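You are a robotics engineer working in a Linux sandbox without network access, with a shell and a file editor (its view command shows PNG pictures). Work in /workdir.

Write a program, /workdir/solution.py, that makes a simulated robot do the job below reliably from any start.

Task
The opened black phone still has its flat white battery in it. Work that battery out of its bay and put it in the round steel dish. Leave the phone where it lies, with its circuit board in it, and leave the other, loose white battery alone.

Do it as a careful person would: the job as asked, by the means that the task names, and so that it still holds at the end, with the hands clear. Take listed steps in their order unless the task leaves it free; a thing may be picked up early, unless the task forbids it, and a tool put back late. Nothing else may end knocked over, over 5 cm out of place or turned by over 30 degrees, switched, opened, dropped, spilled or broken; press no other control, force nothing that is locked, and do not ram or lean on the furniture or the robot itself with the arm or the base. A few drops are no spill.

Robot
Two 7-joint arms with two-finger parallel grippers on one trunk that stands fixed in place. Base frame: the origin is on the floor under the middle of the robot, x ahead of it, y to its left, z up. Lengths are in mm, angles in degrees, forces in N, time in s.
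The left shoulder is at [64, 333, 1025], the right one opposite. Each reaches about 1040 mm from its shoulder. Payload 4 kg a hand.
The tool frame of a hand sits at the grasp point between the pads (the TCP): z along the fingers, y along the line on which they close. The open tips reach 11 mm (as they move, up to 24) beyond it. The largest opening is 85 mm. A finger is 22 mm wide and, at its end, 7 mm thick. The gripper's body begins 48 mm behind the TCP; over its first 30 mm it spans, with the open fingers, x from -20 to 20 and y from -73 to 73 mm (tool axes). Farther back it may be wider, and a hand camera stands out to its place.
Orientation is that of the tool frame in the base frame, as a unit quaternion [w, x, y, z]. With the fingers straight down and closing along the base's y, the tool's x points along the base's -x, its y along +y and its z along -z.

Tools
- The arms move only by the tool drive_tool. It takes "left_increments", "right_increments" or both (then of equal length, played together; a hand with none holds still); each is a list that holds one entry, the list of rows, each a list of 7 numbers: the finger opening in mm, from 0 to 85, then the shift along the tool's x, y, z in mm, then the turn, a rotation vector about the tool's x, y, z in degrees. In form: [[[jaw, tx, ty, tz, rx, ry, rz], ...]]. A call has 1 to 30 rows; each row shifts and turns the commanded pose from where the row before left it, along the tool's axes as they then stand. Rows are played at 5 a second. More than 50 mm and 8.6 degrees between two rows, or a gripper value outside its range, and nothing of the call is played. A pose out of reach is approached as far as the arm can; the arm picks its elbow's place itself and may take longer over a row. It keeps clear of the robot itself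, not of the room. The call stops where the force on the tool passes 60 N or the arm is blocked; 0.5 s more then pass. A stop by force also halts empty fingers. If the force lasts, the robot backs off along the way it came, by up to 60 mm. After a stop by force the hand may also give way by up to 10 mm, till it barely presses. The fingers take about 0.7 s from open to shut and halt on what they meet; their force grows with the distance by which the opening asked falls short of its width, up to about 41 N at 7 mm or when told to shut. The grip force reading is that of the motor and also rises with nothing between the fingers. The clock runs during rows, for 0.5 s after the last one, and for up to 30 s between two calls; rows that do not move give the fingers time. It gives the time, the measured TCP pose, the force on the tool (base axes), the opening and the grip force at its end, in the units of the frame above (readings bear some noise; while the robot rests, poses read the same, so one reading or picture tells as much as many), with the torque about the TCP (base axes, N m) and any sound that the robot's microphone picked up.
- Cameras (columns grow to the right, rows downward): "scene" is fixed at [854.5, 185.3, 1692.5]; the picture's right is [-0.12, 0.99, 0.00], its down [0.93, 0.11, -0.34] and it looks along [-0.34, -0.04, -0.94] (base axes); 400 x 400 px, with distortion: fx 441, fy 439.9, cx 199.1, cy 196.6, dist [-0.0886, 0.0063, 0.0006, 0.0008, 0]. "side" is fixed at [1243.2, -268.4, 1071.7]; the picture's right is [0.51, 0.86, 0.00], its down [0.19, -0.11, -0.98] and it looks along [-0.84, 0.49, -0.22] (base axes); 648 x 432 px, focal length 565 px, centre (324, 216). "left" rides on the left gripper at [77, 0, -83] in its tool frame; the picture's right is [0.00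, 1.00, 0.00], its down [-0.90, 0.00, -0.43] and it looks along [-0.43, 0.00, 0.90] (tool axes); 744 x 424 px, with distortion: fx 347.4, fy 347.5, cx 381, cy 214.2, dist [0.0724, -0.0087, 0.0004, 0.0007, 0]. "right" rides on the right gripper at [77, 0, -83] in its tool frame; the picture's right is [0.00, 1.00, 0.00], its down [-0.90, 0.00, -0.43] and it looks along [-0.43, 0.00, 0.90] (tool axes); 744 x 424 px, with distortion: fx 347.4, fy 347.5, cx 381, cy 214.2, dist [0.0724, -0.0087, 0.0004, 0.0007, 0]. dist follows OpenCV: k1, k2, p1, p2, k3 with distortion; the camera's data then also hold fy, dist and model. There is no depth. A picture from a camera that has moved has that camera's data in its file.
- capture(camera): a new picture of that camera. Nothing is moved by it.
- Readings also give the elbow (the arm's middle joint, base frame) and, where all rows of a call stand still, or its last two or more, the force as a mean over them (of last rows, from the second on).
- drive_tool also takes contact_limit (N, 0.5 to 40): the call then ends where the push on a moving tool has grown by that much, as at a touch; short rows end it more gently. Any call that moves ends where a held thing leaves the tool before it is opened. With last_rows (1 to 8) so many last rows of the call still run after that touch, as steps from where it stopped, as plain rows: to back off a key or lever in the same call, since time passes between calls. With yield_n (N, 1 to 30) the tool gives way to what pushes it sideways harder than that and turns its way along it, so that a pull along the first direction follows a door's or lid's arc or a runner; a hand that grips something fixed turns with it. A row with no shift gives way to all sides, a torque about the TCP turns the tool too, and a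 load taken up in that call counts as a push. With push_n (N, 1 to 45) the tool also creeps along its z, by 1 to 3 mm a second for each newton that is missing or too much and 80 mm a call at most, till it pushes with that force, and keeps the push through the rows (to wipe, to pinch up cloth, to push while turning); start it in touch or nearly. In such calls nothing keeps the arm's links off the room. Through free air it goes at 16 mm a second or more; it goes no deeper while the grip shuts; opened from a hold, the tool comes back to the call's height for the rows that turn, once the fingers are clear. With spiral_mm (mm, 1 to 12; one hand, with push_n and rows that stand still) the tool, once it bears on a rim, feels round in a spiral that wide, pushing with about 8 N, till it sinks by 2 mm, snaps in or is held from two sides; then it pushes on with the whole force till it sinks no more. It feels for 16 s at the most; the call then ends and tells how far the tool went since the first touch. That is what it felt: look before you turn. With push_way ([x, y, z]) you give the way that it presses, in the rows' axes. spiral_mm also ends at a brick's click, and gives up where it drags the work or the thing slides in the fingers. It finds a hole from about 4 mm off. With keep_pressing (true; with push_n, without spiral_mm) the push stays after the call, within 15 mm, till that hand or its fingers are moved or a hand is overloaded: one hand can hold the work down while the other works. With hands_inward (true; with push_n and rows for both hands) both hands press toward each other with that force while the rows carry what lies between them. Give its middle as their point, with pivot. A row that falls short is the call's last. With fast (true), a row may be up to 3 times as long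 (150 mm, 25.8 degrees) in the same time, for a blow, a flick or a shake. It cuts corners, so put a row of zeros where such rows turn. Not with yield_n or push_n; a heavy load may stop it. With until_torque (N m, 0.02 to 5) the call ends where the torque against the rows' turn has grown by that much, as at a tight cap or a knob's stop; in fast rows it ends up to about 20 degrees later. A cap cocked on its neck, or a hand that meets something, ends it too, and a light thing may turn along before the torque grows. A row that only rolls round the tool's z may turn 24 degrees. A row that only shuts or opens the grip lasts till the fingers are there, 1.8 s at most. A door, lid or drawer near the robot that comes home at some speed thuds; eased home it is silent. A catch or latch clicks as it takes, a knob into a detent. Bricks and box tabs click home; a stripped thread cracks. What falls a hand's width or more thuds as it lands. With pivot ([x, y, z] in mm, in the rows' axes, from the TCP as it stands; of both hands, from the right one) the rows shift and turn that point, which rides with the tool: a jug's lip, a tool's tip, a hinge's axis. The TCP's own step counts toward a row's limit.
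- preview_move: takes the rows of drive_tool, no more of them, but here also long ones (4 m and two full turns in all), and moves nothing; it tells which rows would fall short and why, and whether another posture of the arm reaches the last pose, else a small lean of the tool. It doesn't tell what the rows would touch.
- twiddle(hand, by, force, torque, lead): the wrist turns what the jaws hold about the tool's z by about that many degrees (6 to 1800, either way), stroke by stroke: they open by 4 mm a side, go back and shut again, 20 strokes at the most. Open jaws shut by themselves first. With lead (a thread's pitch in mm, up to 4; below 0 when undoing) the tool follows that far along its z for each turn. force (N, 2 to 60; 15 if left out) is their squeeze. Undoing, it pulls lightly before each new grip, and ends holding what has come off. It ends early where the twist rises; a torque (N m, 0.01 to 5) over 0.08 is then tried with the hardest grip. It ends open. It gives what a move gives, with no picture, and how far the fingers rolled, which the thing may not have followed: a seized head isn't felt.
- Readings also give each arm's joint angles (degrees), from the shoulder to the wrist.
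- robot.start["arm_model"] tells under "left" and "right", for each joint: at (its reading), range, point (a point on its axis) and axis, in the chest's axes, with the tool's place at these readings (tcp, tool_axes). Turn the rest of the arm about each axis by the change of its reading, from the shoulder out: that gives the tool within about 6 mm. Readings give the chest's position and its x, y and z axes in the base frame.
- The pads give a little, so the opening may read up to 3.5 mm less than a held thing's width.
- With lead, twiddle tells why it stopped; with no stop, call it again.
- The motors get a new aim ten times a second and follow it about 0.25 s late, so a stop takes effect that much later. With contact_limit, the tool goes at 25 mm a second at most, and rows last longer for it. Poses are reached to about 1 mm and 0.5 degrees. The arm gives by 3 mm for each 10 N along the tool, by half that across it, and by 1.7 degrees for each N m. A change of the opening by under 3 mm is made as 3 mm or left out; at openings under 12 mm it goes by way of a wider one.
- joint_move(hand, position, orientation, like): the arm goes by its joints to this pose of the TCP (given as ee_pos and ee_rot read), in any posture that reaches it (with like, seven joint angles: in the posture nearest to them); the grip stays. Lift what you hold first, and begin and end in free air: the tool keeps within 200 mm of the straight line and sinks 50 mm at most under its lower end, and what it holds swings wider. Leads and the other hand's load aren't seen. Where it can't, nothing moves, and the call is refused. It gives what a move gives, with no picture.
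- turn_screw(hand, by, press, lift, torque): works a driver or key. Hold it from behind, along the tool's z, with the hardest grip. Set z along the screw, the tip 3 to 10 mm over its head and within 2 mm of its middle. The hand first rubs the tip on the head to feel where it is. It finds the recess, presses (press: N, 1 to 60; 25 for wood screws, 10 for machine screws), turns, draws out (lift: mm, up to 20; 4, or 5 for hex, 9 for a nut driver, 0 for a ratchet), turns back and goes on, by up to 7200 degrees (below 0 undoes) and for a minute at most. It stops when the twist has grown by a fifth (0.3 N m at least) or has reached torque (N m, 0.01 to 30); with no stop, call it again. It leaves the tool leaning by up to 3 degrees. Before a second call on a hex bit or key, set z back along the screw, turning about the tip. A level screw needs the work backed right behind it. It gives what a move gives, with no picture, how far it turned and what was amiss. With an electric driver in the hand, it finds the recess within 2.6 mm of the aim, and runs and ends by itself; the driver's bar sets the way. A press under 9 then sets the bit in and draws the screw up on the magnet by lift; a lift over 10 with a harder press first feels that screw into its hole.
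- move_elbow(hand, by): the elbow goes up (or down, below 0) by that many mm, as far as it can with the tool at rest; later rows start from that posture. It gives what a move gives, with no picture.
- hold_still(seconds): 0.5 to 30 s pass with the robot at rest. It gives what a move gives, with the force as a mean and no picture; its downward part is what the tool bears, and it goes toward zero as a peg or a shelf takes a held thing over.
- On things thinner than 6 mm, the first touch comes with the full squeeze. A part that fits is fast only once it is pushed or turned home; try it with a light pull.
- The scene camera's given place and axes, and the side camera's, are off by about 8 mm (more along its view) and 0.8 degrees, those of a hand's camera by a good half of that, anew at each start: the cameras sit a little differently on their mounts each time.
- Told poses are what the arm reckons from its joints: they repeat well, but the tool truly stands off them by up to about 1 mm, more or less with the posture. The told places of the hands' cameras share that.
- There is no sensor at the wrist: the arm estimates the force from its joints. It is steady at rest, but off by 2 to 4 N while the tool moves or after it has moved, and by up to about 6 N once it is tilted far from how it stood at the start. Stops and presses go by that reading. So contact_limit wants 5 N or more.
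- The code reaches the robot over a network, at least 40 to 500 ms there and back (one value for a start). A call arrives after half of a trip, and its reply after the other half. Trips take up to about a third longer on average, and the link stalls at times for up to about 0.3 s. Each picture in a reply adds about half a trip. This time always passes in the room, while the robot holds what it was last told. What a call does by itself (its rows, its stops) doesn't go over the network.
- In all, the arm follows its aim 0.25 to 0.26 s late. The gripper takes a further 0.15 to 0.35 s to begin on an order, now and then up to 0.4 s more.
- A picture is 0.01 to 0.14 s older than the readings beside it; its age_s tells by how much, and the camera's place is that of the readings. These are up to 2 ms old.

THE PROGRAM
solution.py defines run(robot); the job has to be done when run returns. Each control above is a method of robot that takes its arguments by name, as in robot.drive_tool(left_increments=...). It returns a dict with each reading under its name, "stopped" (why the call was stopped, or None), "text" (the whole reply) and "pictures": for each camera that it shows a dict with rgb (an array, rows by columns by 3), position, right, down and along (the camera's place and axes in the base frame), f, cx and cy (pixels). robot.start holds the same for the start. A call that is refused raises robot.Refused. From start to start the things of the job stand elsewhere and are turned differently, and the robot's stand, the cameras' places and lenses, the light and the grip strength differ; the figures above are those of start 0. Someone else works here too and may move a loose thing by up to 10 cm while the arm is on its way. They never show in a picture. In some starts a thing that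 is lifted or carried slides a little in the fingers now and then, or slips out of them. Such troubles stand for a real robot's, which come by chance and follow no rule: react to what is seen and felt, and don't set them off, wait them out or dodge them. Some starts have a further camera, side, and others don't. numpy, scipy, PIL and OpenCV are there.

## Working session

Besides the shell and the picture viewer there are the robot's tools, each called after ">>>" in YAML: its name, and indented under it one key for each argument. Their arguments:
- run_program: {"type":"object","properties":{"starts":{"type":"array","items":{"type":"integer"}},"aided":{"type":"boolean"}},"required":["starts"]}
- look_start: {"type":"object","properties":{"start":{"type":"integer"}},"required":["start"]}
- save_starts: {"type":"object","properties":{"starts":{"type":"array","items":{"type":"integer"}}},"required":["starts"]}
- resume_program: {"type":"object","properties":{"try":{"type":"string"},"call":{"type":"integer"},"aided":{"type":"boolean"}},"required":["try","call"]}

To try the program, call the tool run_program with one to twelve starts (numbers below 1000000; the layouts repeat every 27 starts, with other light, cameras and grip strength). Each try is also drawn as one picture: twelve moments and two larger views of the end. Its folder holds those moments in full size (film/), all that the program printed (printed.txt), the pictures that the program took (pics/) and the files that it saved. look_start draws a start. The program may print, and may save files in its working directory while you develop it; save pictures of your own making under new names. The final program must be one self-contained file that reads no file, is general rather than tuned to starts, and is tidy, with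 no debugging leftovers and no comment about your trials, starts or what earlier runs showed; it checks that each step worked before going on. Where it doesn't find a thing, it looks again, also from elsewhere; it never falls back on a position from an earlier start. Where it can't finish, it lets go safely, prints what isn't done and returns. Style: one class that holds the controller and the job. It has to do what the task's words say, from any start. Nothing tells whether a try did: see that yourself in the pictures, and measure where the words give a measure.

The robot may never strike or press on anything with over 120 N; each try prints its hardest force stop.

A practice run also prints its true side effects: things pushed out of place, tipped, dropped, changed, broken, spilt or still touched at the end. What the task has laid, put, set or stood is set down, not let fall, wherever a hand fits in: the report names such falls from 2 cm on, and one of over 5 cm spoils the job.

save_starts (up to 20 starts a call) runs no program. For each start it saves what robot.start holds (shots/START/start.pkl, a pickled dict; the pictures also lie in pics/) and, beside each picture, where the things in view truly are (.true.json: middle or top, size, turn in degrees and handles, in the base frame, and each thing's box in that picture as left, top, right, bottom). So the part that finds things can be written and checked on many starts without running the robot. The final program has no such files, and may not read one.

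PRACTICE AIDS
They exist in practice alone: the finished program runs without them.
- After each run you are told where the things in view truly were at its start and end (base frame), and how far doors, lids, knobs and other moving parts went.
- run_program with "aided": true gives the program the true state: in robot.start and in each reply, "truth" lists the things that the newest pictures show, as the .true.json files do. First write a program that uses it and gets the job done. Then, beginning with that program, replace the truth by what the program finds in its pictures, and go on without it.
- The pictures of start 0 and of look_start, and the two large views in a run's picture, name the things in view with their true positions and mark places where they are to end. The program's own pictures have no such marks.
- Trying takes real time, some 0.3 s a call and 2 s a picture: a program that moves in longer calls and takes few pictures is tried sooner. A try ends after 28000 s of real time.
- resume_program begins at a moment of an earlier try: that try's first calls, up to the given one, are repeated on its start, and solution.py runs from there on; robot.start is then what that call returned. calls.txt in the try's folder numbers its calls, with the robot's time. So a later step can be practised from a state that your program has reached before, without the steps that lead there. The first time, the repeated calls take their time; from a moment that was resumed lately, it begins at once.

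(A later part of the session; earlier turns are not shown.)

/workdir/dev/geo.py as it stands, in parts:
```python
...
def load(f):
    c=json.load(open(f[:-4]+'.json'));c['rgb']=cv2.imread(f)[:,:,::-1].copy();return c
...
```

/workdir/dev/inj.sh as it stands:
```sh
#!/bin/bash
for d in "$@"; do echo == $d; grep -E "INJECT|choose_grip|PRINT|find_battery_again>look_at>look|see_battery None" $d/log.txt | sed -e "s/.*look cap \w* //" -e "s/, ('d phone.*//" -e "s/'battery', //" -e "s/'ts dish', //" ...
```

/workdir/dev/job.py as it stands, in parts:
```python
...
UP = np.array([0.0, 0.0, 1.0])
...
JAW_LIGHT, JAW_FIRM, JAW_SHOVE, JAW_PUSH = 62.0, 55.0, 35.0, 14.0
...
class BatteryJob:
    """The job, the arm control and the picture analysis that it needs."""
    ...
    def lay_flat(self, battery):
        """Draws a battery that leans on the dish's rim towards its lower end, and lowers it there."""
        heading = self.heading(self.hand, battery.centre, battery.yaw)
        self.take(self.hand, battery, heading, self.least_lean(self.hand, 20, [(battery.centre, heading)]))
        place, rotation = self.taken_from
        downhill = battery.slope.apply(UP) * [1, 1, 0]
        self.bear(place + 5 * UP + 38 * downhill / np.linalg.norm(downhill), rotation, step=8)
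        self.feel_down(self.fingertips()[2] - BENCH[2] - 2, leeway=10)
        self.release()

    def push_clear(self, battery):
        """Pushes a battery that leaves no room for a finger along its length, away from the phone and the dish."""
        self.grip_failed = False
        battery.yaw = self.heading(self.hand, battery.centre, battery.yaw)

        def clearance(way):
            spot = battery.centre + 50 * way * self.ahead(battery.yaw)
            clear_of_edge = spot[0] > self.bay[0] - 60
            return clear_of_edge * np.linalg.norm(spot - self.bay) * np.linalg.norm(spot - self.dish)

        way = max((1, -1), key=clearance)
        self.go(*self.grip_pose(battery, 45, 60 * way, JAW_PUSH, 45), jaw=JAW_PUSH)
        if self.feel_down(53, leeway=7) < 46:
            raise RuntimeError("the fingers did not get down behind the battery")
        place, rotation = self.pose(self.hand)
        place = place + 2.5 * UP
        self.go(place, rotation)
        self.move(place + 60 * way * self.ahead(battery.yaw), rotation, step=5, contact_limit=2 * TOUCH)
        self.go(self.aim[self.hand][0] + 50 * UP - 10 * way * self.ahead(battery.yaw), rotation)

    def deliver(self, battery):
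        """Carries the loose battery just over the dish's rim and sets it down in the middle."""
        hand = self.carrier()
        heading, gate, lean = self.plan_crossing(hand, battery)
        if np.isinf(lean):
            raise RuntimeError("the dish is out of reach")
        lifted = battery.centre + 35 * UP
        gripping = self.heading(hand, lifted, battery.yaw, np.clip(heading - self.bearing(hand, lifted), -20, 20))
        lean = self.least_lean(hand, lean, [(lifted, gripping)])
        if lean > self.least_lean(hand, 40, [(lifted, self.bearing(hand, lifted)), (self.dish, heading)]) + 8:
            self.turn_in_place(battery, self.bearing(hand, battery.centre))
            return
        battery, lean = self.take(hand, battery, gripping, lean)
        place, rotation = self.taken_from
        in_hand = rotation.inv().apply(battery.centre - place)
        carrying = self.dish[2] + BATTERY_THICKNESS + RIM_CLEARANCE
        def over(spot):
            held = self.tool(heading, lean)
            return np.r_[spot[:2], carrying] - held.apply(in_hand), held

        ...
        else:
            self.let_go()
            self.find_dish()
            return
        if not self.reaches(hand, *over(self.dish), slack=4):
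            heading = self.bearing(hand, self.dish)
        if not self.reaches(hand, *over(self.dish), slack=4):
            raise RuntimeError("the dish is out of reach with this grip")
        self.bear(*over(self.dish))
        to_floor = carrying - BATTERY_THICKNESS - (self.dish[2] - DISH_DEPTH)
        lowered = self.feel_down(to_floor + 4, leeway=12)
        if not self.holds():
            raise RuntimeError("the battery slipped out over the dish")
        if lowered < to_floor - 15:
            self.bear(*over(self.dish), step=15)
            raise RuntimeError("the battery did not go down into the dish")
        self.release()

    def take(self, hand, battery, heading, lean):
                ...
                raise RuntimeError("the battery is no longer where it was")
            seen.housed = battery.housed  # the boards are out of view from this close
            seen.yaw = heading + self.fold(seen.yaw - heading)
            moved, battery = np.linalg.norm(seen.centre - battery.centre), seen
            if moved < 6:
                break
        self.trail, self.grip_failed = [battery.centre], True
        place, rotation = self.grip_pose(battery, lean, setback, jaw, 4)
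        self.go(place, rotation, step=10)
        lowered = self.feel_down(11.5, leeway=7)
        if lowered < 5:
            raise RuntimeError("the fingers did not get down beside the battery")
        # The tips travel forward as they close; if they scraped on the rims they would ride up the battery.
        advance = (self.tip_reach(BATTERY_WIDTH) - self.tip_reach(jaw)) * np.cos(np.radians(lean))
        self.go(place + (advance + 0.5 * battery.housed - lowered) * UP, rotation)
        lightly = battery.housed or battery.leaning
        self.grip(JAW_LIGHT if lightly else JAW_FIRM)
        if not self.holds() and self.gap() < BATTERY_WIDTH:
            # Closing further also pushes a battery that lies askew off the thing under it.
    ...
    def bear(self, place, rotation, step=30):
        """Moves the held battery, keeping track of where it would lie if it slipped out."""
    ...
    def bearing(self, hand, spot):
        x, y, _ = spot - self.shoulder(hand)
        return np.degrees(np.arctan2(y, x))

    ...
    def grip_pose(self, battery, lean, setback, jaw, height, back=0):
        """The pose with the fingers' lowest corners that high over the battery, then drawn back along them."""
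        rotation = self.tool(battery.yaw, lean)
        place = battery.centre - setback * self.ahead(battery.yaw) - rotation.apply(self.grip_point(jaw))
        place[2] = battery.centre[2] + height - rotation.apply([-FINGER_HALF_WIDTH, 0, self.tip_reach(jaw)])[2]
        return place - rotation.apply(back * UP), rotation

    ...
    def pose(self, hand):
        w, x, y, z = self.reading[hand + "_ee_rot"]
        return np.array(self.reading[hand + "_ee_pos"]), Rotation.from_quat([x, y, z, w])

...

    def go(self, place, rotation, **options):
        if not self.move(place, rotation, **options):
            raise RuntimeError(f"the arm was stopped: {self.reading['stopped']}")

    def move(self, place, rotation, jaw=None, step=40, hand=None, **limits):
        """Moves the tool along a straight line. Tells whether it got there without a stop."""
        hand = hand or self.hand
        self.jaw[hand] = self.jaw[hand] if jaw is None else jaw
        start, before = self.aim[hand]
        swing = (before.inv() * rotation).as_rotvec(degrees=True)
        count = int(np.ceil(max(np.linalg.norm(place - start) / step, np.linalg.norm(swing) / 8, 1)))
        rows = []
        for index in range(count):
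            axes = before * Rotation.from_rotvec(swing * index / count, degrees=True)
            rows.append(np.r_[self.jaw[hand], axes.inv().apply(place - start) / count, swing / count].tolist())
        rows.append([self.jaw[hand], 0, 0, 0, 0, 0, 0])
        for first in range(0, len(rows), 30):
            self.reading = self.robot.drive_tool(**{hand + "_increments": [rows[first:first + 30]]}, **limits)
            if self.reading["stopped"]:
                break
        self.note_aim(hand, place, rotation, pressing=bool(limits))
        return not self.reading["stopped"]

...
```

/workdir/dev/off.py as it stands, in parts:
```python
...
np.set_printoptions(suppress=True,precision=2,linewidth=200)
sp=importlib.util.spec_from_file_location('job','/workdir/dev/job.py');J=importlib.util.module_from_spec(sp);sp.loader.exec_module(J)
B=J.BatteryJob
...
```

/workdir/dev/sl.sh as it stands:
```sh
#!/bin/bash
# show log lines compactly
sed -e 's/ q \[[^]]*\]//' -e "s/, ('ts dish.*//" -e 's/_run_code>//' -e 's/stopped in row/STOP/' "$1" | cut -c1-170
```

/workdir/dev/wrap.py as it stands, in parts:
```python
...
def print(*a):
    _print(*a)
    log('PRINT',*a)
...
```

>>> run_program:
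  starts: [27,29,32,33,34,37,38,40,42,43,44,45]
  aided: true

```text
start 27: the program ran to its end; ended at 305 s after 163 calls; force stops 0; side effects: none; picture: runs/040_start27/film.png
truly, at the start (base frame, mm): phone battery middle [755.0, 34.0, 767.0], turned -92.0 degrees; steel parts dish middle [697.0, 360.0, 781.0], turned -168.0 degrees; sprung arm of the tweezers middle [738.0, -97.0, 767.0], turned to 4.2 degrees (shut 4.0, open 0.0); steel tweezers middle [740.0, -95.0, 763.0], turned 52.0 degrees
truly, at the end (base frame, mm): phone battery middle [699.0, 359.0, 776.0], turned 97.0 degrees; steel parts dish middle [697.0, 360.0, 781.0], turned -168.0 degrees; swollen battery middle [675.0, -599.0, 764.0], turned -82.0 degrees; camera gasket middle [764.0, 193.0, 763.0], turned -57.0 degrees
truly, parts that move: sprung arm of the tweezers turns from 4 (shut) to 0 (open) degrees: 4.2 at the start, 4.2 to 4.2 on the way, 4.2 at the end; screwdriver swivel cap turns from 0 (shut) to 360 (open) degrees: -0 at the start, -0 to -0 on the way, -0 at the end
The battery lies in the dish.

start 29: the program ran to its end; ended at 112 s after 68 calls; force stops 0; side effects: none; picture: runs/040_start29/film.png
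truly, at the start (base frame, mm): phone battery middle [673.0, 146.0, 767.0], turned -92.0 degrees; steel parts dish middle [749.0, 417.0, 781.0], turned 2.0 degrees; swollen battery middle [625.0, -599.0, 764.0], turned -82.0 degrees; glued back cover middle [625.0, -750.0, 768.0], turned -86.0 degrees; customer phone middle [625.0, -750.0, 764.0], turned -86.0 degrees
truly, at the end (base frame, mm): phone battery middle [748.0, 415.0, 776.0], turned 76.0 degrees; steel parts dish middle [749.0, 417.0, 781.0], turned 2.0 degrees; main board middle [675.0, 214.0, 766.0], turned -92.0 degrees; opened phone middle [674.0, 159.0, 765.0], turned -92.0 degrees; swollen battery middle [625.0, -599.0, 764.0], turned -82.0 degrees; speaker cover middle [753.0, 262.0, 763.0], turned -104.0 degrees; repair mat middle [725.0, 137.0, 762.0], turned -90.0 degrees; sprung arm of the tweezers middle [656.0, 15.0, 767.0], turned to 4.2 degrees (shut 4.0, open 0.0); steel tweezers middle [658.0, 17.0, 763.0], turned 52.0 degrees
truly, parts that move: sprung arm of the tweezers turns from 4 (shut) to 0 (open) degrees: 4.2 at the start, 4.2 to 4.2 on the way, 4.2 at the end; screwdriver swivel cap turns from 0 (shut) to 360 (open) degrees: -0 at the start, -0 to -0 on the way, -0 at the end
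The battery lies in the dish.

start 32: the program ran to its end; ended at 286 s after 128 calls; force stops 0; side effects: phone battery was let fall 5 cm into its place; picture: runs/040_start32/film.png
truly, at the start (base frame, mm): phone battery middle [673.0, -110.0, 767.0], turned -92.0 degrees; steel parts dish middle [642.0, 233.0, 781.0], turned 36.0 degrees; sprung arm of the tweezers middle [656.0, -241.0, 767.0], turned to 4.2 degrees (shut 4.0, open 0.0); steel tweezers middle [657.0, -239.0, 763.0], turned 52.0 degrees; opened phone middle [673.0, -97.0, 765.0], turned -92.0 degrees; main board middle [675.0, -42.0, 766.0], turned -92.0 degrees
truly, at the end (base frame, mm): phone battery middle [656.0, 108.0, 762.0], turned 176.0 degrees; steel parts dish middle [644.0, 251.0, 781.0], turned 42.0 degrees; steel tweezers middle [657.0, -239.0, 763.0], turned 52.0 degrees; sprung arm of the tweezers middle [656.0, -241.0, 767.0], turned to 4.2 degrees (shut 4.0, open 0.0); pry tool middle [726.0, -234.0, 763.0], turned -126.0 degrees; back cover middle [761.0, -340.0, 761.0], turned -180.0 degrees; inner frame middle [765.0, -337.0, 766.0], turned 179.0 degrees; swollen battery middle [625.0, -649.0, 764.0], turned -82.0 degrees
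truly, parts that move: sprung arm of the tweezers turns from 4 (shut) to 0 (open) degrees: 4.2 at the start, 4.2 to 4.2 on the way, 4.2 at the end; screwdriver swivel cap turns from 0 (shut) to 360 (open) degrees: -0 at the start, -0 to -0 on the way, -0 at the end
Trying again: the fingers did not get hold of the battery.
Trying again: the fingers did not get down behind the battery.
Not done: the battery is not known to be in the dish (the battery was not found again).
Not done: the hand could not be drawn clear (the arm was stopped: stopped in row 9 (left hand): the arm was blocked (upper arm on something outside); the commanded pose is now the measured one).

start 33: the program ran to its end; ended at 230 s after 127 calls; force stops 0; side effects: none; picture: runs/040_start33/film.png
truly, at the start (base frame, mm): phone battery middle [654.0, -16.0, 767.0], turned -92.0 degrees; steel parts dish middle [827.0, 264.0, 781.0], turned 45.0 degrees; sprung arm of the tweezers middle [637.0, -147.0, 767.0], turned to 4.2 degrees (shut 4.0, open 0.0); camera gasket middle [663.0, 143.0, 763.0], turned -58.0 degrees; steel tweezers middle [639.0, -145.0, 763.0], turned 52.0 degrees; opened phone middle [654.0, -3.0, 765.0], turned -92.0 degrees; main board middle [656.0, 52.0, 766.0], turned -92.0 degrees; pry tool middle [707.0, -140.0, 763.0], turned -126.0 degrees; repair mat middle [706.0, -25.0, 762.0], turned -90.0 degrees; speaker cover middle [734.0, 100.0, 763.0], turned -104.0 degrees; screwdriver swivel cap middle [765.0, -175.0, 770.0], turned to -0.0 degrees (shut 0.0, open 360.0); cleaning brush middle [769.0, -83.0, 772.0], turned -118.0 degrees; back cover middle [742.0, -245.0, 761.0], turned -180.0 degrees; inner frame middle [746.0, -242.0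, 766.0], turned 179.0 degrees; precision screwdriver middle [795.0, -123.0, 770.0], turned -120.0 degrees; fingerprint sensor middle [770.0, 69.0, 763.0], turned -94.0 degrees
truly, at the end (base frame, mm): phone battery middle [832.0, 270.0, 776.0], turned 46.0 degrees; steel parts dish middle [827.0, 264.0, 781.0], turned 45.0 degrees; steel tweezers middle [639.0, -145.0, 763.0], turned 52.0 degrees; sprung arm of the tweezers middle [637.0, -148.0, 767.0], turned to 4.2 degrees (shut 4.0, open 0.0); main board middle [656.0, 51.0, 766.0], turned -92.0 degrees; back cover middle [742.0, -245.0, 761.0], turned -180.0 degrees; inner frame middle [746.0, -242.0, 766.0], turned 179.0 degrees; speaker cover middle [730.0, 96.0, 763.0], turned -104.0 degrees
truly, parts that move: sprung arm of the tweezers turns from 4 (shut) to 0 (open) degrees: 4.2 at the start, 4.2 to 4.2 on the way, 4.2 at the end; screwdriver swivel cap turns from 0 (shut) to 360 (open) degrees: -0 at the start, -0 to -0 on the way, -0 at the end
The battery lies in the dish.

start 34: the program ran to its end; ended at 331 s after 198 calls; force stops 0; side effects: none; picture: runs/040_start34/film.png
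truly, at the start (base frame, mm): phone battery middle [723.0, 19.0, 767.0], turned -92.0 degrees; steel parts dish middle [766.0, 362.0, 781.0], turned 88.0 degrees; sprung arm of the tweezers middle [706.0, -112.0, 767.0], turned to 4.2 degrees (shut 4.0, open 0.0); steel tweezers middle [708.0, -110.0, 763.0], turned 52.0 degrees
truly, at the end (base frame, mm): phone battery middle [770.0, 367.0, 776.0], turned 84.0 degrees; steel parts dish middle [766.0, 362.0, 781.0], turned 88.0 degrees; camera gasket middle [731.0, 178.0, 763.0], turned -58.0 degrees; main board middle [725.0, 83.0, 766.0], turned -91.0 degrees
truly, parts that move: sprung arm of the tweezers turns from 4 (shut) to 0 (open) degrees: 4.2 at the start, 4.2 to 4.2 on the way, 4.2 at the end; screwdriver swivel cap turns from 0 (shut) to 360 (open) degrees: -0 at the start, -0 to -0 on the way, -0 at the end
The battery lies in the dish.

start 37: the program ran to its end; ended at 433 s after 229 calls; force stops 0; side effects: none; picture: runs/040_start37/film.png
truly, at the start (base frame, mm): phone battery middle [673.0, 102.0, 767.0], turned -92.0 degrees; steel parts dish middle [687.0, 401.0, 781.0], turned -130.0 degrees; swollen battery middle [625.0, -649.0, 764.0], turned -82.0 degrees; glued back cover middle [625.0, -800.0, 768.0], turned -86.0 degrees; customer phone middle [625.0, -800.0, 764.0], turned -86.0 degrees
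truly, at the end (base frame, mm): phone battery middle [688.0, 404.0, 776.0], turned 88.0 degrees; steel parts dish middle [687.0, 401.0, 781.0], turned -130.0 degrees; camera gasket middle [680.0, 217.0, 763.0], turned -58.0 degrees; main board middle [675.0, 130.0, 766.0], turned -91.0 degrees; opened phone middle [675.0, 74.0, 765.0], turned -91.0 degrees; speaker cover middle [752.0, 177.0, 763.0], turned -103.0 degrees; swollen battery middle [625.0, -649.0, 764.0], turned -82.0 degrees
truly, parts that move: sprung arm of the tweezers turns from 4 (shut) to 0 (open) degrees: 4.2 at the start, 4.2 to 4.2 on the way, 4.2 at the end; screwdriver swivel cap turns from 0 (shut) to 360 (open) degrees: -0 at the start, -0 to 0.2 on the way, 0.2 at the end
The battery lies in the dish.

start 38: the program ran to its end; ended at 424 s after 219 calls; force stops 0; side effects: none; picture: runs/040_start38/film.png
truly, at the start (base frame, mm): phone battery middle [773.0, -123.0, 767.0], turned -92.0 degrees; steel parts dish middle [801.0, 221.0, 781.0], turned -57.0 degrees; swollen battery middle [725.0, -649.0, 764.0], turned -82.0 degrees; glued back cover middle [725.0, -800.0, 768.0], turned -86.0 degrees; customer phone middle [725.0, -800.0, 764.0], turned -86.0 degrees
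truly, at the end (base frame, mm): phone battery middle [803.0, 222.0, 776.0], turned -123.0 degrees; steel parts dish middle [801.0, 221.0, 781.0], turned -57.0 degrees; steel tweezers middle [758.0, -253.0, 763.0], turned 52.0 degrees; sprung arm of the tweezers middle [756.0, -255.0, 767.0], turned to 4.2 degrees (shut 4.0, open 0.0)
truly, parts that move: sprung arm of the tweezers turns from 4 (shut) to 0 (open) degrees: 4.2 at the start, 4.2 to 4.2 on the way, 4.2 at the end; screwdriver swivel cap turns from 0 (shut) to 360 (open) degrees: -0 at the start, -0 to -0 on the way, -0 at the end
The battery lies in the dish.

start 40: the program ran to its end; ended at 126 s after 63 calls; force stops 0; side effects: none; picture: runs/040_start40/film.png
truly, at the start (base frame, mm): phone battery middle [773.0, -166.0, 767.0], turned -92.0 degrees; steel parts dish middle [890.0, 294.0, 781.0], turned 143.0 degrees
truly, at the end (base frame, mm): phone battery middle [883.0, 291.0, 776.0], turned -153.0 degrees; steel parts dish middle [890.0, 294.0, 781.0], turned 144.0 degrees; steel tweezers middle [757.0, -295.0, 763.0], turned 52.0 degrees; sprung arm of the tweezers middle [756.0, -297.0, 767.0], turned to 4.2 degrees (shut 4.0, open 0.0)
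truly, parts that move: sprung arm of the tweezers turns from 4 (shut) to 0 (open) degrees: 4.2 at the start, 4.2 to 4.2 on the way, 4.2 at the end; picture frame strut turns from -88 (shut) to 0 (open) degrees: 0 at the start, 0 to 0 on the way, 0 at the end; screwdriver swivel cap turns from 0 (shut) to 360 (open) degrees: -0 at the start, -0 to -0 on the way, -0 at the end
The battery lies in the dish.

start 42: the program ran to its end; ended at 217 s after 112 calls; force stops 0; side effects: none; picture: runs/040_start42/film.png
truly, at the start (base frame, mm): phone battery middle [723.0, -141.0, 767.0], turned -92.0 degrees; steel parts dish middle [761.0, 204.0, 781.0], turned -92.0 degrees; sprung arm of the tweezers middle [706.0, -272.0, 767.0], turned to 4.2 degrees (shut 4.0, open 0.0); steel tweezers middle [707.0, -270.0, 763.0], turned 52.0 degrees; opened phone middle [723.0, -128.0, 765.0], turned -92.0 degrees
truly, at the end (base frame, mm): phone battery middle [762.0, 207.0, 776.0], turned -114.0 degrees; steel parts dish middle [761.0, 204.0, 781.0], turned -92.0 degrees; steel tweezers middle [707.0, -270.0, 763.0], turned 52.0 degrees; sprung arm of the tweezers middle [706.0, -272.0, 767.0], turned to 4.2 degrees (shut 4.0, open 0.0)
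truly, parts that move: sprung arm of the tweezers turns from 4 (shut) to 0 (open) degrees: 4.2 at the start, 4.2 to 4.2 on the way, 4.2 at the end
The battery lies in the dish.

start 43: the program ran to its end; ended at 157 s after 80 calls; force stops 0; side effects: none; picture: runs/040_start43/film.png
truly, at the start (base frame, mm): phone battery middle [723.0, -184.0, 767.0], turned -92.0 degrees; steel parts dish middle [742.0, 242.0, 781.0], turned -85.0 degrees; sprung arm of the tweezers middle [706.0, -315.0, 767.0], turned to 4.2 degrees (shut 4.0, open 0.0); steel tweezers middle [707.0, -313.0, 763.0], turned 52.0 degrees; opened phone middle [723.0, -171.0, 765.0], turned -92.0 degrees; main board middle [725.0, -116.0, 766.0], turned -92.0 degrees; pry tool middle [776.0, -308.0, 763.0], turned -126.0 degrees; repair mat middle [775.0, -193.0, 762.0], turned -90.0 degrees; camera gasket middle [732.0, -25.0, 763.0], turned -58.0 degrees; cleaning brush middle [838.0, -251.0, 772.0], turned -118.0 degrees; speaker cover middle [803.0, -68.0, 763.0], turned -104.0 degrees; screwdriver swivel cap middle [834.0, -343.0, 770.0], turned to -0.0 degrees (shut 0.0, open 360.0); precision screwdriver middle [864.0, -291.0, 770.0], turned -120.0 degrees
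truly, at the end (base frame, mm): phone battery middle [814.0, 199.0, 776.0], turned -127.0 degrees; steel parts dish middle [815.0, 196.0, 781.0], turned -85.0 degrees; steel tweezers middle [707.0, -313.0, 763.0], turned 52.0 degrees; sprung arm of the tweezers middle [706.0, -315.0, 767.0], turned to 4.2 degrees (shut 4.0, open 0.0); pry tool middle [776.0, -308.0, 763.0], turned -126.0 degrees
truly, parts that move: sprung arm of the tweezers turns from 4 (shut) to 0 (open) degrees: 4.2 at the start, 4.2 to 4.2 on the way, 4.2 at the end; screwdriver swivel cap turns from 0 (shut) to 360 (open) degrees: -0 at the start, -0 to -0 on the way, -0 at the end
The battery lies in the dish.

start 44: the program ran to its end; ended at 262 s after 145 calls; force stops 0; side effects: none; picture: runs/040_start44/film.png
truly, at the start (base frame, mm): phone battery middle [723.0, -198.0, 767.0], turned -92.0 degrees; steel parts dish middle [757.0, 141.0, 781.0], turned -15.0 degrees; opened phone middle [723.0, -185.0, 765.0], turned -92.0 degrees; main board middle [725.0, -130.0, 766.0], turned -92.0 degrees; sprung arm of the tweezers middle [706.0, -329.0, 767.0], turned to 4.2 degrees (shut 4.0, open 0.0); steel tweezers middle [707.0, -327.0, 763.0], turned 52.0 degrees; camera gasket middle [732.0, -39.0, 763.0], turned -58.0 degrees; repair mat middle [775.0, -207.0, 762.0], turned -90.0 degrees; pry tool middle [776.0, -322.0, 763.0], turned -126.0 degrees; speaker cover middle [803.0, -82.0, 763.0], turned -104.0 degrees; fingerprint sensor middle [839.0, -113.0, 763.0], turned -94.0 degrees; cleaning brush middle [838.0, -265.0, 772.0], turned -118.0 degrees
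truly, at the end (base frame, mm): phone battery middle [818.0, 84.0, 776.0], turned -153.0 degrees; steel parts dish middle [815.0, 85.0, 781.0], turned -16.0 degrees; steel tweezers middle [708.0, -327.0, 763.0], turned 52.0 degrees; sprung arm of the tweezers middle [706.0, -330.0, 767.0], turned to 4.2 degrees (shut 4.0, open 0.0); pry tool middle [776.0, -323.0, 763.0], turned -126.0 degrees; opened phone middle [723.0, -185.0, 765.0], turned -92.0 degrees
truly, parts that move: sprung arm of the tweezers turns from 4 (shut) to 0 (open) degrees: 4.2 at the start, 4.2 to 4.2 on the way, 4.2 at the end; screwdriver swivel cap turns from 0 (shut) to 360 (open) degrees: -0 at the start, -0 to -0 on the way, -0 at the end
The battery lies in the dish.

start 45: the program ran to its end; ended at 368 s after 190 calls; force stops 0; side effects: none; picture: runs/040_start45/film.png
truly, at the start (base frame, mm): phone battery middle [673.0, -139.0, 767.0], turned -92.0 degrees; steel parts dish middle [704.0, 350.0, 781.0], turned 81.0 degrees; opened phone middle [673.0, -126.0, 765.0], turned -92.0 degrees; sprung arm of the tweezers middle [656.0, -270.0, 767.0], turned to 4.2 degrees (shut 4.0, open 0.0); steel tweezers middle [658.0, -268.0, 763.0], turned 52.0 degrees; main board middle [675.0, -70.0, 766.0], turned -92.0 degrees
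truly, at the end (base frame, mm): phone battery middle [705.0, 353.0, 776.0], turned -74.0 degrees; steel parts dish middle [704.0, 350.0, 781.0], turned 81.0 degrees; steel tweezers middle [658.0, -268.0, 763.0], turned 52.0 degrees; sprung arm of the tweezers middle [656.0, -270.0, 767.0], turned to 4.2 degrees (shut 4.0, open 0.0); pry tool middle [726.0, -263.0, 763.0], turned -126.0 degrees; back cover middle [761.0, -368.0, 761.0], turned -179.0 degrees; inner frame middle [765.0, -365.0, 766.0], turned 179.0 degrees; swollen battery middle [625.0, -649.0, 764.0], turned -82.0 degrees; camera gasket middle [683.0, 33.0, 762.0], turned -74.0 degrees; opened phone middle [674.0, -125.0, 765.0], turned -92.0 degrees; screwdriver swivel cap middle [784.0, -298.0, 770.0], turned to -0.0 degrees (shut 0.0, open 360.0)
truly, parts that move: sprung arm of the tweezers turns from 4 (shut) to 0 (open) degrees: 4.2 at the start, 4.2 to 4.2 on the way, 4.2 at the end; screwdriver swivel cap turns from 0 (shut) to 360 (open) degrees: -0 at the start, -0 to -0 on the way, -0 at the end
Trying again: the fingers did not get hold of the battery.
Trying again: the fingers did not get hold of the battery.
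The battery lies in the dish.
```

```bash
cd /workdir && dev/inj.sh runs/040_start32 | grep -v choose_grip; grep -n "" runs/040_start32/log.txt | sed -n '/did not get hold/,$p' | grep -v "fit_rim" | sed -e "s/, ('ts dish.*//" -e 's/stopped in row/STOP/' -e 's/^[0-9]*://' | cut -c1-235; grep -n "INJECT" runs/040_start32/log.txt | tail -1
```

```text
== runs/040_start32
[([675, -112, 769], 158, 0), ([642, 233, 781], 36, 0)
INJECT deliver [ 673.8 -112.2  808. ]
[([675, -111, 769], 158, 0), ([642, 233, 781], 36, 0)
INJECT deliver [666.3 -36.6 833.9]
[([669, -23, 770], -147, 6), ([642, 233, 781], 36, 0)
INJECT deliver [660.8  45.5 834.1]
[([659, 68, 765], -93, 3), ([642, 233, 781], 36, 0)
INJECT deliver [653.  110.7 833.1]
[([656, 108, 762], 176, 0), ([642, 233, 781], 36, 0)
PRINT Trying again: the fingers did not get hold of the battery.
[([656, 108, 762], 176, 0), ([645, 231, 781], 32, 0)
PRINT Trying again: the fingers did not get down behind the battery.
[([656, 108, 762], 176, 0), ([644, 251, 781], 42, 0)
      see_battery None
[([656, 108, 762], 176, 0), ([644, 251, 781], 42, 0)
      see_battery None
[([656, 108, 762], 176, 0), ([644, 251, 781], 42, 0)
      see_battery None
[([656, 108, 762], 176, 0), ([644, 251, 781], 42, 0)
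      see_battery None
[([656, 108, 762], 176, 0), ([644, 251, 781], 42, 0)
      see_battery None
[([656, 108, 762], 176, 0), ([644, 251, 781], 42, 0)
      see_battery None
[([656, 108, 762], 176, 0), ([644, 251, 781], 42, 0)
      see_battery None
PRINT Not done: the battery is not known to be in the dish (the battery was not found again).
PRINT Not done: the hand could not be drawn clear (the arm was stopped: stopped in row 9 (left hand): the arm was blocke
max elbow y: 448
PRINT Trying again: the fingers did not get hold of the battery.
101 let_go>release>grip l t 175.0 [636.0, 147.4, 822.3] F [1.9, 1.1, 1.2] gap 71.3 0.2 q [8, 86, -99, 34, 96, 118, 176, 'elbow', 285]  
102 _run_code>let_go>release l t 175.8 [636.5, 145.8, 829.0] F [2.1, 1.6, 0.3] gap 71.3 0.1 q [8, 85, -99, 34, 96, 118, 175, 'elbow', 284]  ['left hand out of reach, approached as far as the arm can: row 1 (row 1: joint 6, 7 at its end
      RESYNC [-2.5  1.4 -5.8] 0.3
103 _run_code>find_battery_again>look_at l t 177.0 [634.9, 145.7, 829.1] F [1.7, 0.2, 0.6] gap 85.3 0.1 q [8, 85, -99, 36, 96, 118, 176, 'elbow', 286]  ['left hand out of reach, approached as far as the arm can: row 1 (row 1: joint 6, 
      RESYNC [ 12.2  26.3 -48.3] 161.5
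104 find_battery_again>look_at>look cap left [('battery', [656.0, 108.0, 762.0], 176.0, 0)
      see_battery (array([653.6, 107.5, 765.7]), array([176.3,  -0.3,   0.2]), False)
105 _run_module_as_main>_run_code>lies_in_dish l t 191.5 [634.0, 146.0, 829.2] F [1.8, 0.1, 0.1] gap 85.3 0.0 q [8, 85, -99, 36, 96, 118, 176, 'elbow', 288]  ['left hand out of reach, approached as far as the arm can: row 1 (row 1: joi
      RESYNC [ 11.2  26.9 -48.8] 161.2
106 _run_code>lies_in_dish>look cap left [('battery', [656.0, 108.0, 762.0], 176.0, 0)
      see_battery (array([653.9, 107.5, 765.8]), array([176.3,  -0.2,   0.1]), False)
107 _run_module_as_main>_run_code>push_clear l t 194.1 [631.7, 145.8, 829.3] F [2.4, -0.5, 0.6] gap 18.3 2.1 q [7, 85, -99, 38, 96, 118, 175, 'elbow', 290]  ['left hand out of reach, approached as far as the arm can: row 1 (row 1: join
      RESYNC [49.2 33.7 -6.2] 143.3
108 _run_code>push_clear>feel_down l t 195.8 [631.6, 143.7, 824.8] F [1.0, -1.8, 5.1] gap 13.6 0.0 q [6, 83, -91, 40, 89, 114, 175, 'elbow', 294] STOP 6 (left hand): the force on the tool changed by as much 
109 _run_code>push_clear>feel_down l t 198.5 [631.7, 142.4, 803.6] F [2.3, -1.7, 3.6] gap 14.8 0.1 q [7, 83, -83, 39, 81, 109, 175, 'elbow', 293] STOP 10 (left hand): the force on the tool changed by as muc 
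PRINT Trying again: the fingers did not get down behind the battery.
110 let_go>release>grip l t 199.8 [631.3, 145.3, 803.7] F [1.2, -0.3, 2.9] gap 72.8 0.8 q [6, 82, -83, 40, 81, 109, 175, 'elbow', 296]  
      RESYNC [-0.4  2.9  0.1] 0.6
111 _run_code>let_go>release l t 201.0 [633.1, 142.2, 817.0] F [2.6, 1.2, -0.7] gap 71.5 0.1 q [8, 87, -101, 38, 98, 118, 176, 'elbow', 286]  ['left hand out of reach, approached as far as the arm can: row 2 (row 2: joint 6, 7 at its e
      RESYNC [ -4.6   4.8 -17.2] 0.3
112 _run_code>find_battery_again>look_at l t 202.2 [632.3, 142.5, 817.5] F [3.1, 0.4, -1.0] gap 85.3 0.1 q [8, 87, -101, 38, 98, 118, 176, 'elbow', 287]  ['left hand out of reach, approached as far as the arm can: row 1 (row 1: joint 6
      RESYNC [  9.5  23.4 -60.5] 159.2
113 find_battery_again>look_at>look cap left [('battery', [656.0, 108.0, 762.0], 176.0, 0)
      see_battery None
114 _run_code>find_battery_again>look_at l t 215.5 [631.3, 142.8, 817.4] F [2.8, 0.0, 0.7] gap 85.3 0.0 q [7, 87, -101, 40, 98, 117, 175, 'elbow', 292]  ['left hand out of reach, approached as far as the arm can: row 1 (row 1: joint 6,
      RESYNC [  8.5  23.7 -60.6] 158.2
115 find_battery_again>look_at>look cap left [('battery', [656.0, 108.0, 762.0], 176.0, 0)
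      see_battery None
116 _run_code>find_battery_again>look_at l t 226.9 [630.1, 142.0, 818.6] F [2.0, 0.0, -0.4] gap 85.3 0.0 q [7, 87, -101, 41, 98, 117, 176, 'elbow', 292]  ['left hand out of reach, approached as far as the arm can: row 1 (row 1: joint 6
      RESYNC [  7.3  22.9 -59.4] 157.2
117 find_battery_again>look_at>look cap left [('battery', [656.0, 108.0, 762.0], 176.0, 0)
      see_battery None
118 _run_code>find_battery_again>look_at l t 239.8 [628.3, 142.2, 818.5] F [1.8, 0.1, -0.5] gap 85.3 0.0 q [6, 87, -101, 43, 98, 117, 175, 'elbow', 297]  ['left hand out of reach, approached as far as the arm can: row 1 (row 1: joint 6
      RESYNC [  6.7 -53.  -59.5] 149.3
119 find_battery_again>look_at>look cap left [('battery', [656.0, 108.0, 762.0], 176.0, 0)
      see_battery None
120 _run_code>find_battery_again>look_at l t 253.8 [628.2, 142.2, 818.4] F [0.4, -0.5, -0.8] gap 85.3 0.0 q [6, 85, -94, 43, 93, 115, 175, 'elbow', 297]  ['left hand out of reach, approached as far as the arm can: row 1 (row 1: joint 7
      RESYNC [  3.9  99.7 -59.6] 162.2
121 find_battery_again>look_at>look cap left [('battery', [656.0, 108.0, 762.0], 176.0, 0)
      see_battery None
122 _run_code>find_battery_again>look_at l t 260.1 [628.6, 143.4, 818.5] F [0.4, 0.1, 0.1] gap 85.3 0.0 q [6, 84, -92, 43, 90, 114, 175, 'elbow', 299]  ['left hand out of reach, approached as far as the arm can: row 1 (row 1: joint 7 a
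      RESYNC [-73.8  25.5 -59.5] 153.7
123 find_battery_again>look_at>look cap left [('battery', [656.0, 108.0, 762.0], 176.0, 0)
      see_battery None
124 _run_code>find_battery_again>look_at l t 271.4 [627.5, 143.5, 818.3] F [1.1, -0.1, 0.9] gap 85.3 0.1 q [6, 85, -95, 44, 93, 115, 175, 'elbow', 300]  ['left hand out of reach, approached as far as the arm can: row 1 (row 1: joint 6,
      RESYNC [ 84.1  22.9 -59.7] 158.3
125 find_battery_again>look_at>look cap left [('battery', [656.0, 108.0, 762.0], 176.0, 0)
      see_battery None
PRINT Not done: the battery is not known to be in the dish (the battery was not found again).
126 let_go>release>grip l t 282.9 [627.5, 143.4, 818.4] F [0.9, 0.0, 0.8] gap 85.3 0.0 q [6, 85, -95, 44, 93, 115, 175, 'elbow', 300]  
127 _run_code>let_go>release l t 284.0 [627.4, 140.1, 829.7] F [2.5, 1.3, -0.5] gap 85.3 0.2 q [6, 86, -100, 44, 97, 117, 175, 'elbow', 296]  
128 _run_module_as_main>_run_code>rest l t 286.4 [454.6, 256.1, 1049.4] F [3.4, 1.0, 0.6] gap 85.3 0.0 q [-20, 49, -88, 78, 49, 114, 166, 'elbow', 448] STOP 9 (left hand): the arm was blocked (upper arm on someth ['the left upper arm l
PRINT Not done: the hand could not be drawn clear (the arm was stopped: STOP 9 (left hand): the arm was blocked (upper arm on something outside); the commanded pose is now the measured one).
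117:INJECT deliver [653.  110.7 833.1]
```

```bash
cd /workdir && grep -E "INJECT|PRINT|cap " runs/040_start37/log.txt | sed -e "s/.*cap \w* //" -e "s/('ts dish', [^)]*)//" -e 's/\.0\b//g' | cut -c1-130 | uniq | head -70
```

```text
[('battery', [673, 102, 767], -92, 0), ]
[('battery', [673, 102, 767], -92, 0), , ('d phone', [673, 115, 765], -92, 0)]
[('battery', [670, 100, 769], -21, 0), , ('d phone', [673, 116, 765], -92, 0)]
PRINT Trying again: the battery slipped out.
[('battery', [669, 101, 769], -20, 0), , ('d phone', [673, 116, 765], -92, 0)]
PRINT Trying again: the battery slipped out.
[('battery', [680, 249, 766], 87, 2), , ('d phone', [673, 116, 765], -92, 0)]
INJECT deliver [681.1 252.8 832.4]
PRINT Trying again: the battery slipped out.
[('battery', [680, 250, 766], 88, 2), , ('d phone', [673, 116, 765], -92, 0)]
INJECT deliver [681.7 283.6 833.2]
PRINT Trying again: the battery slipped out.
[('battery', [683, 306, 789], 90, 36), , ('d phone', [673, 116, 765], -92, 0)]
[('battery', [683, 305, 788], 90, 36), , ('d phone', [673, 114, 765], -91, 0)]
[('battery', [682, 303, 788], 90, 36), , ('d phone', [673, 113, 765], -91, 0)]
[('battery', [681, 303, 787], 90, 35), , ('d phone', [673, 112, 765], -91, 0)]
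[('battery', [680, 298, 786], 90, 32), , ('d phone', [674, 106, 765], -91, 0)]
[('battery', [678, 288, 783], 90, 29), , ('d phone', [674, 95, 765], -91, 0)]
[('battery', [682, 274, 762], 91, 0), , ('d phone', [675, 75, 765], -91, 0)]
INJECT deliver [682.8 275.1 834.2]
PRINT Trying again: the battery slipped out.
[('battery', [683, 287, 762], 88, 0), , ('d phone', [675, 74, 765], -91, 0)]
PRINT Trying again: the battery slipped out.
[('battery', [686, 367, 793], 88, 22), , ('d phone', [675, 74, 765], -91, 0)]
[('battery', [688, 404, 776], 88, 0), , ('d phone', [675, 74, 765], -91, 0)]
PRINT The battery lies in the dish.
```

```bash
cd /workdir && sed -n '112,145p' runs/040_start32/log.txt | grep -v "fit_rim" | sed -e "s/, ('ts dish.*//" -e 's/stopped in row/STOP/' -e 's/_run_code>//' -e 's/, approached as far as the arm can//' | cut -c1-215; echo; dev/sl.sh runs/040_start37/log.txt | grep -n "lay_flat" | sed -n '1,24p' | cut -c1-130; python - <<'E'
import pickle
s=pickle.load(open('shots/0/start.pkl','rb'));print(s['arm_model']['left']['range'],s['arm_model']['right']['range'])
E
```

```text
83 deliver>bear l t 151.7 [651.2, 91.5, 832.3] F [0.3, 0.8, 0.2] gap 63.1 39.3 q [18, 82, -34, 1, 24, 114, 151, 'elbow', 210]  ['left hand out of reach: row 3 (row 3: joint 4, 6 at its end (1 is at the shoulder); sh
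      RESYNC [ -1.8 -19.2  -0.8] 12.8
84 deliver>bear l t 154.8 [646.8, 146.6, 832.1] F [2.5, 0.1, 0.8] gap 74.8 0.0 q [11, 84, -97, 20, 94, 117, 176, 'elbow', 260]  ['left hand out of reach: row 5 (row 5: joint 6, 7 at its end (1 is at the shoulder); s
      RESYNC [  4.2 -86.7  -1. ] 57.1
85 deliver>bear>grip l t 156.1 [646.5, 145.8, 831.9] F [2.1, -0.1, 0.3] gap 54.7 0.0 q [11, 84, -97, 20, 93, 117, 176, 'elbow', 260]  
INJECT deliver [653.  110.7 833.1]
86 deliver>bear>bear l t 156.8 [645.2, 149.4, 831.8] F [1.4, -1.2, 0.4] gap 54.7 0.1 q [10, 84, -97, 22, 93, 117, 176, 'elbow', 267]  ['left hand out of reach: row 1 (row 1: joint 6, 7 at its end (1 is at the should
      RESYNC [  2.6 -83.9  -1.3] 55.6
PRINT Trying again: the battery slipped out.
87 let_go>release>grip l t 158.2 [645.2, 149.3, 831.8] F [1.4, -1.3, 0.4] gap 70.8 0.0 q [10, 84, -97, 22, 93, 117, 176, 'elbow', 267]  
88 let_go>release l t 159.2 [644.8, 148.6, 835.3] F [2.1, -0.2, -0.5] gap 70.8 0.0 q [10, 84, -97, 23, 93, 117, 175, 'elbow', 270]  
89 find_battery_again>look_at l t 160.4 [644.7, 148.6, 835.3] F [1.6, 0.4, -0.9] gap 84.8 0.1 q [10, 84, -97, 24, 93, 117, 176, 'elbow', 270]  ['left hand out of reach: row 1 (row 1: joint 6, 7 at its end (1 is at t
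      RESYNC [ 30.2 -10.1 -45.9] 167.6
90 find_battery_again>look_at>look cap left [('battery', [656.0, 108.0, 762.0], 176.0, 0)
      see_battery (array([653.4, 108.2, 765.4]), array([176.2,  -0.5,   0. ]), False)
91 _run_module_as_main>lies_in_dish l t 163.5 [643.2, 148.9, 835.5] F [1.3, 0.9, 0.4] gap 84.8 0.0 q [10, 84, -97, 25, 93, 117, 176, 'elbow', 274]  ['left hand out of reach: row 1 (row 1: joint 6, 7 at its end (1 is
      RESYNC [ 20.6  29.2 -42.1] 169.7
92 lies_in_dish>look cap left [('battery', [656.0, 108.0, 762.0], 176.0, 0)
      see_battery (array([653.5, 107.8, 765.3]), array([176.2,  -0.5,   0.2]), False)
      plan_crossing (np.float64(95.14655147924185), array([655.7,  83.3, 803.1]), 20)
      choose_grip (44, 36)
93 deliver>take l t 165.7 [640.7, 148.2, 835.8] F [3.4, 1.0, 1.1] gap 70.8 0.0 q [9, 84, -97, 28, 92, 117, 175, 'elbow', 279]  ['left hand out of reach: row 1 (row 1: joint 6, 7 at its end (1 is at the shoulder); sh
      RESYNC [46.  36.1  3.1] 151.5
94 deliver>take l t 166.5 [639.7, 148.1, 834.6] F [2.9, 0.8, 1.4] gap 70.8 0.0 q [9, 84, -97, 29, 93, 117, 176, 'elbow', 278]  ['left hand out of reach: row 1 (row 1: joint 6, 7 at its end (1 is at the shoulder); sh
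      RESYNC [45.  36.  31.9] 150.5
95 deliver>take>look cap left [('battery', [656.0, 108.0, 762.0], 176.0, 0)
      see_battery (array([653.5, 107.9, 765.2]), array([176.3,  -0.7,  -0.1]), False)
96 deliver>take l t 168.1 [637.9, 147.9, 834.7] F [2.5, 1.4, 0.2] gap 70.8 0.0 q [8, 84, -96, 32, 93, 117, 175, 'elbow', 283]  ['left hand out of reach: row 1 (row 1: joint 6, 7 at its end (1 is at the shoulder); sh
      RESYNC [25.8 37.4 46.2] 148.8
97 deliver>take>feel_down l t 169.7 [637.9, 147.9, 823.8] F [2.8, 0.1, 1.8] gap 70.8 0.0 q [8, 83, -90, 33, 87, 114, 175, 'elbow', 286]  
98 deliver>take l t 170.6 [636.4, 147.7, 821.4] F [1.7, -1.1, 1.2] gap 70.8 0.1 q [8, 86, -100, 34, 96, 118, 175, 'elbow', 285]  ['left hand out of reach: row 1 (row 1: joint 6, 7 at its end (1 is at the shoulder); 
      RESYNC [24.3 37.2 42.2] 146.4
99 deliver>take>grip l t 172.1 [636.3, 147.7, 822.6] F [1.6, -0.4, 0.7] gap 54.7 0.0 q [8, 86, -100, 34, 96, 118, 175, 'elbow', 285]  

123:87 lay_flat>take l t 153.7 [682.8, 300.1, 865.1] F [3.5, -0.1, -2.1] gap 71.3 0.1  
124:88 lay_flat>take l t 155.0 [683.1, 300.9, 835.0] F [1.5, 0.8, -2.4] gap 71.3 0.0  
125:89 lay_flat>take>look cap left [('battery', [683.0, 306.0, 789.0], 90.0, 36)
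127:90 lay_flat>take l t 157.6 [682.9, 308.9, 815.4] F [1.7, -0.3, -2.6] gap 71.3 0.1  
128:91 lay_flat>take>feel_down l t 159.1 [683.4, 309.0, 803.3] F [1.7, 0.4, -2.5] gap 71.3 0.1  
129:92 lay_flat>take l t 160.1 [683.5, 308.9, 805.4] F [2.0, -0.1, -1.4] gap 71.3 0.1  
130:93 lay_flat>take>grip l t 161.4 [683.5, 308.9, 805.2] F [2.3, -0.1, -1.3] gap 62.7 2.4  
131:94 lay_flat>bear>bear l t 163.2 [682.9, 271.2, 810.9] F [1.2, 1.2, 0.0] gap 62.7 2.4  
132:95 lay_flat>feel_down l t 166.0 [683.0, 270.3, 782.5] F [1.1, -0.3, 0.5] gap 62.7 2.4  
133:96 lay_flat>release>grip l t 167.3 [683.1, 271.1, 781.5] F [1.2, -0.2, -3.4] gap 71.0 0.0  
134:97 lay_flat>release l t 168.7 [682.8, 252.4, 835.4] F [1.4, -0.1, -1.5] gap 71.0 0.1  
144:102 lay_flat>take l t 188.2 [682.8, 298.8, 863.3] F [1.5, 0.9, -1.8] gap 71.0 0.1  
145:103 lay_flat>take l t 189.4 [683.3, 298.4, 834.2] F [2.2, -0.3, -2.0] gap 71.0 0.3  
146:104 lay_flat>take>look cap left [('battery', [683.0, 305.0, 788.0], 90.0, 36)
148:105 lay_flat>take l t 191.8 [682.1, 307.4, 813.8] F [1.7, -0.1, -1.3] gap 71.0 0.0  
149:106 lay_flat>take>feel_down l t 193.3 [682.4, 307.5, 802.2] F [1.4, 0.0, -1.2] gap 71.0 0.1  
150:107 lay_flat>take l t 194.3 [682.5, 307.4, 803.9] F [2.4, 0.2, -1.5] gap 71.0 0.0  
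151:108 lay_flat>take>grip l t 195.7 [682.5, 307.4, 804.0] F [2.7, 0.2, -1.4] gap 62.7 2.8  
152:109 lay_flat>bear>bear l t 197.4 [682.1, 269.3, 810.2] F [0.8, 2.1, 0.8] gap 62.7 3.1  
153:110 lay_flat>feel_down l t 200.2 [682.2, 269.0, 782.1] F [2.3, -0.3, 1.9] gap 62.7 2.8  
154:111 lay_flat>release>grip l t 201.5 [682.0, 268.9, 781.4] F [2.2, -0.1, -1.6] gap 71.0 0.0  
155:112 lay_flat>release l t 202.9 [682.2, 249.5, 835.7] F [1.1, 0.1, -0.8] gap 71.0 0.0  
165:117 lay_flat>take l t 221.8 [682.1, 296.8, 864.4] F [1.9, -0.5, -0.9] gap 71.0 0.1  
166:118 lay_flat>take l t 222.9 [681.7, 297.3, 834.5] F [1.1, -0.3, -1.7] gap 71.0 0.0  
[[-175.0, 175.0], [-126.0, 126.0], [-175.0, 175.0], [2.0, 145.0], [-175.0, 175.0], [-117.0, 117.0], [-175.0, 175.0]] [[-175.0, 175.0], [-126.0, 126.0], [-175.0, 175.0], [2.0, 145.0], [-175.0, 175.0], [-117.0, 117.0], [-175.0, 175.0]]
```

```bash
cd /workdir && python - <<'E'
s=open('dev/job.py').read()
def rep(a,b,n=1):
    global s
    assert s.count(a)==n,(a,s.count(a))
    s=s.replace(a,b)
rep('''        count = int(np.ceil(max(''','''        if 180 < abs(rotation.as_euler("ZYX", degrees=True)[0] - before.as_euler("ZYX", degrees=True)[0]) < 270:
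            swing *= 1 - 360 / np.linalg.norm(swing)  # the short way round would wind the wrist to its stop
        count = int(np.ceil(max(''')
rep('''        self.bear(place + 5 * UP + 38 * downhill / np.linalg.norm(downhill), rotation, step=8)
''','''        self.bear(place + 12 * UP, rotation, step=4)  # its lower end has to clear the edge of the mat
        self.bear(place + 12 * UP + 38 * downhill / np.linalg.norm(downhill), rotation, step=8)
''')
rep('"""Draws a battery that leans on the dish\'s rim towards its lower end, and lowers it there."""',
    '"""Raises a battery that leans on the dish\'s rim, draws it towards its lower end and lowers it there."""')
rep("np.clip(heading - self.bearing(hand, lifted), -20, 20)","np.clip(heading - self.bearing(hand, lifted), -30, 30)")
rep('''        self.go(*self.grip_pose(battery, 45, 60 * way, JAW_PUSH, 45), jaw=JAW_PUSH)
''','''        place, rotation = self.grip_pose(battery, 45, 60 * way, JAW_PUSH, 45)
        self.go(place, rotation, jaw=JAW_PUSH)
        self.check_at(place, rotation)
''')
rep('''        place, rotation = self.pose(self.hand)
        place = place + 2.5 * UP
''','''        place = self.pose(self.hand)[0] + 2.5 * UP
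''')
rep('''        self.bear(*over(self.dish))
        to_floor''','''        self.bear(*over(self.dish))
        self.check_at(*over(self.dish))
        to_floor''')
rep('''        self.go(place, rotation, step=10)
''','''        self.go(place, rotation, step=10)
        self.check_at(place, rotation)
''')
rep('''    def go(self, place, rotation, **options):
''','''    def check_at(self, place, rotation):
        reached, turned = self.pose(self.hand)
        if np.linalg.norm(reached - place) > 15 or np.degrees((turned.inv() * rotation).magnitude()) > 8:
            raise RuntimeError("the arm fell short of its aim")

    def go(self, place, rotation, **options):
''')
open('dev/job.py','w').write(s)
E
awk 'length>120' dev/job.py
grep -n "find_battery_again>look_at l" runs/040_start32/log.txt | head -5 | cut -c1-80; grep -n "find_battery_again>look_at l" runs/040_start37/log.txt | head -6 | cut -c1-80
cat > dev/t_res.py <<'E'

def _work(s):
    s.hand='left';s.carried=True;s.jaw['left']=85.;s.bay=np.array(BAY)
    s.dish=np.array(DISH);s.trail=[np.array(AT)]
_fd=BatteryJob.find_dish
def find_dish(s):
    if s.dish is None: _work(s)
    else: _fd(s)
BatteryJob.find_dish=find_dish
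BatteryJob.find_phone_battery=BatteryJob.find_battery_again
E
cat dev/job.py dev/wrap.py dev/t_res.py > solution.py; echo "BAY,DISH,AT=[673.,102,769],[687.,401,802],[683.,306,769]" >> solution.py
```

```text
50:40 _run_code>find_battery_again>look_at l t 77.6 [645.9, -92.8, 882.3] F [2.6
72:56 _run_code>find_battery_again>look_at l t 103.8 [624.1, 96.8, 881.7] F [2.5
95:72 _run_code>find_battery_again>look_at l t 129.7 [625.3, 96.3, 881.9] F [0.8
123:89 _run_code>find_battery_again>look_at l t 160.4 [644.7, 148.6, 835.3] F [1
151:103 _run_code>find_battery_again>look_at l t 177.0 [634.9, 145.7, 829.1] F [
25:21 _run_code>find_battery_again>look_at l t 38.0 [642.3, 110.9, 880.9] F [1.1
42:33 _run_code>find_battery_again>look_at l t 54.7 [642.2, 111.0, 881.0] F [-0.
60:46 _run_code>find_battery_again>look_at l t 76.3 [647.0, 256.5, 881.5] F [0.8
83:62 _run_code>find_battery_again>look_at l t 102.3 [648.4, 256.2, 881.7] F [-0
110:81 _run_code>find_battery_again>look_at l t 131.0 [655.1, 399.3, 881.0] F [1
114:83 _run_code>find_battery_again>look_at l t 138.8 [650.8, 327.7, 881.3] F [0
```

>>> resume_program:
  try: "040_start37"
  call: 86
  aided: true

```text
start 37: the program ran to its end; ended at 221 s after 39 calls; force stops 0; side effects: none; picture: runs/041_start37/film.png
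truly, at the start (base frame, mm): phone battery middle [673.0, 102.0, 767.0], turned -92.0 degrees; steel parts dish middle [687.0, 401.0, 781.0], turned -130.0 degrees; swollen battery middle [625.0, -649.0, 764.0], turned -82.0 degrees; glued back cover middle [625.0, -800.0, 768.0], turned -86.0 degrees; customer phone middle [625.0, -800.0, 764.0], turned -86.0 degrees
truly, at the end (base frame, mm): phone battery middle [691.0, 399.0, 776.0], turned 89.0 degrees; steel parts dish middle [687.0, 401.0, 781.0], turned -130.0 degrees; camera gasket middle [681.0, 261.0, 763.0], turned -58.0 degrees; board screw middle [672.0, 173.0, 764.0], turned -92.0 degrees; main board middle [675.0, 171.0, 766.0], turned -92.0 degrees; opened phone middle [673.0, 116.0, 765.0], turned -92.0 degrees; speaker cover middle [753.0, 218.0, 763.0], turned -104.0 degrees; swollen battery middle [625.0, -649.0, 764.0], turned -82.0 degrees; repair mat middle [725.0, 93.0, 762.0], turned -90.0 degrees
truly, parts that move: sprung arm of the tweezers turns from 4 (shut) to 0 (open) degrees: 4.2 at the start, 4.2 to 4.2 on the way, 4.2 at the end; screwdriver swivel cap turns from 0 (shut) to 360 (open) degrees: -0 at the start, -0 to -0 on the way, -0 at the end
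The battery lies in the dish.
```

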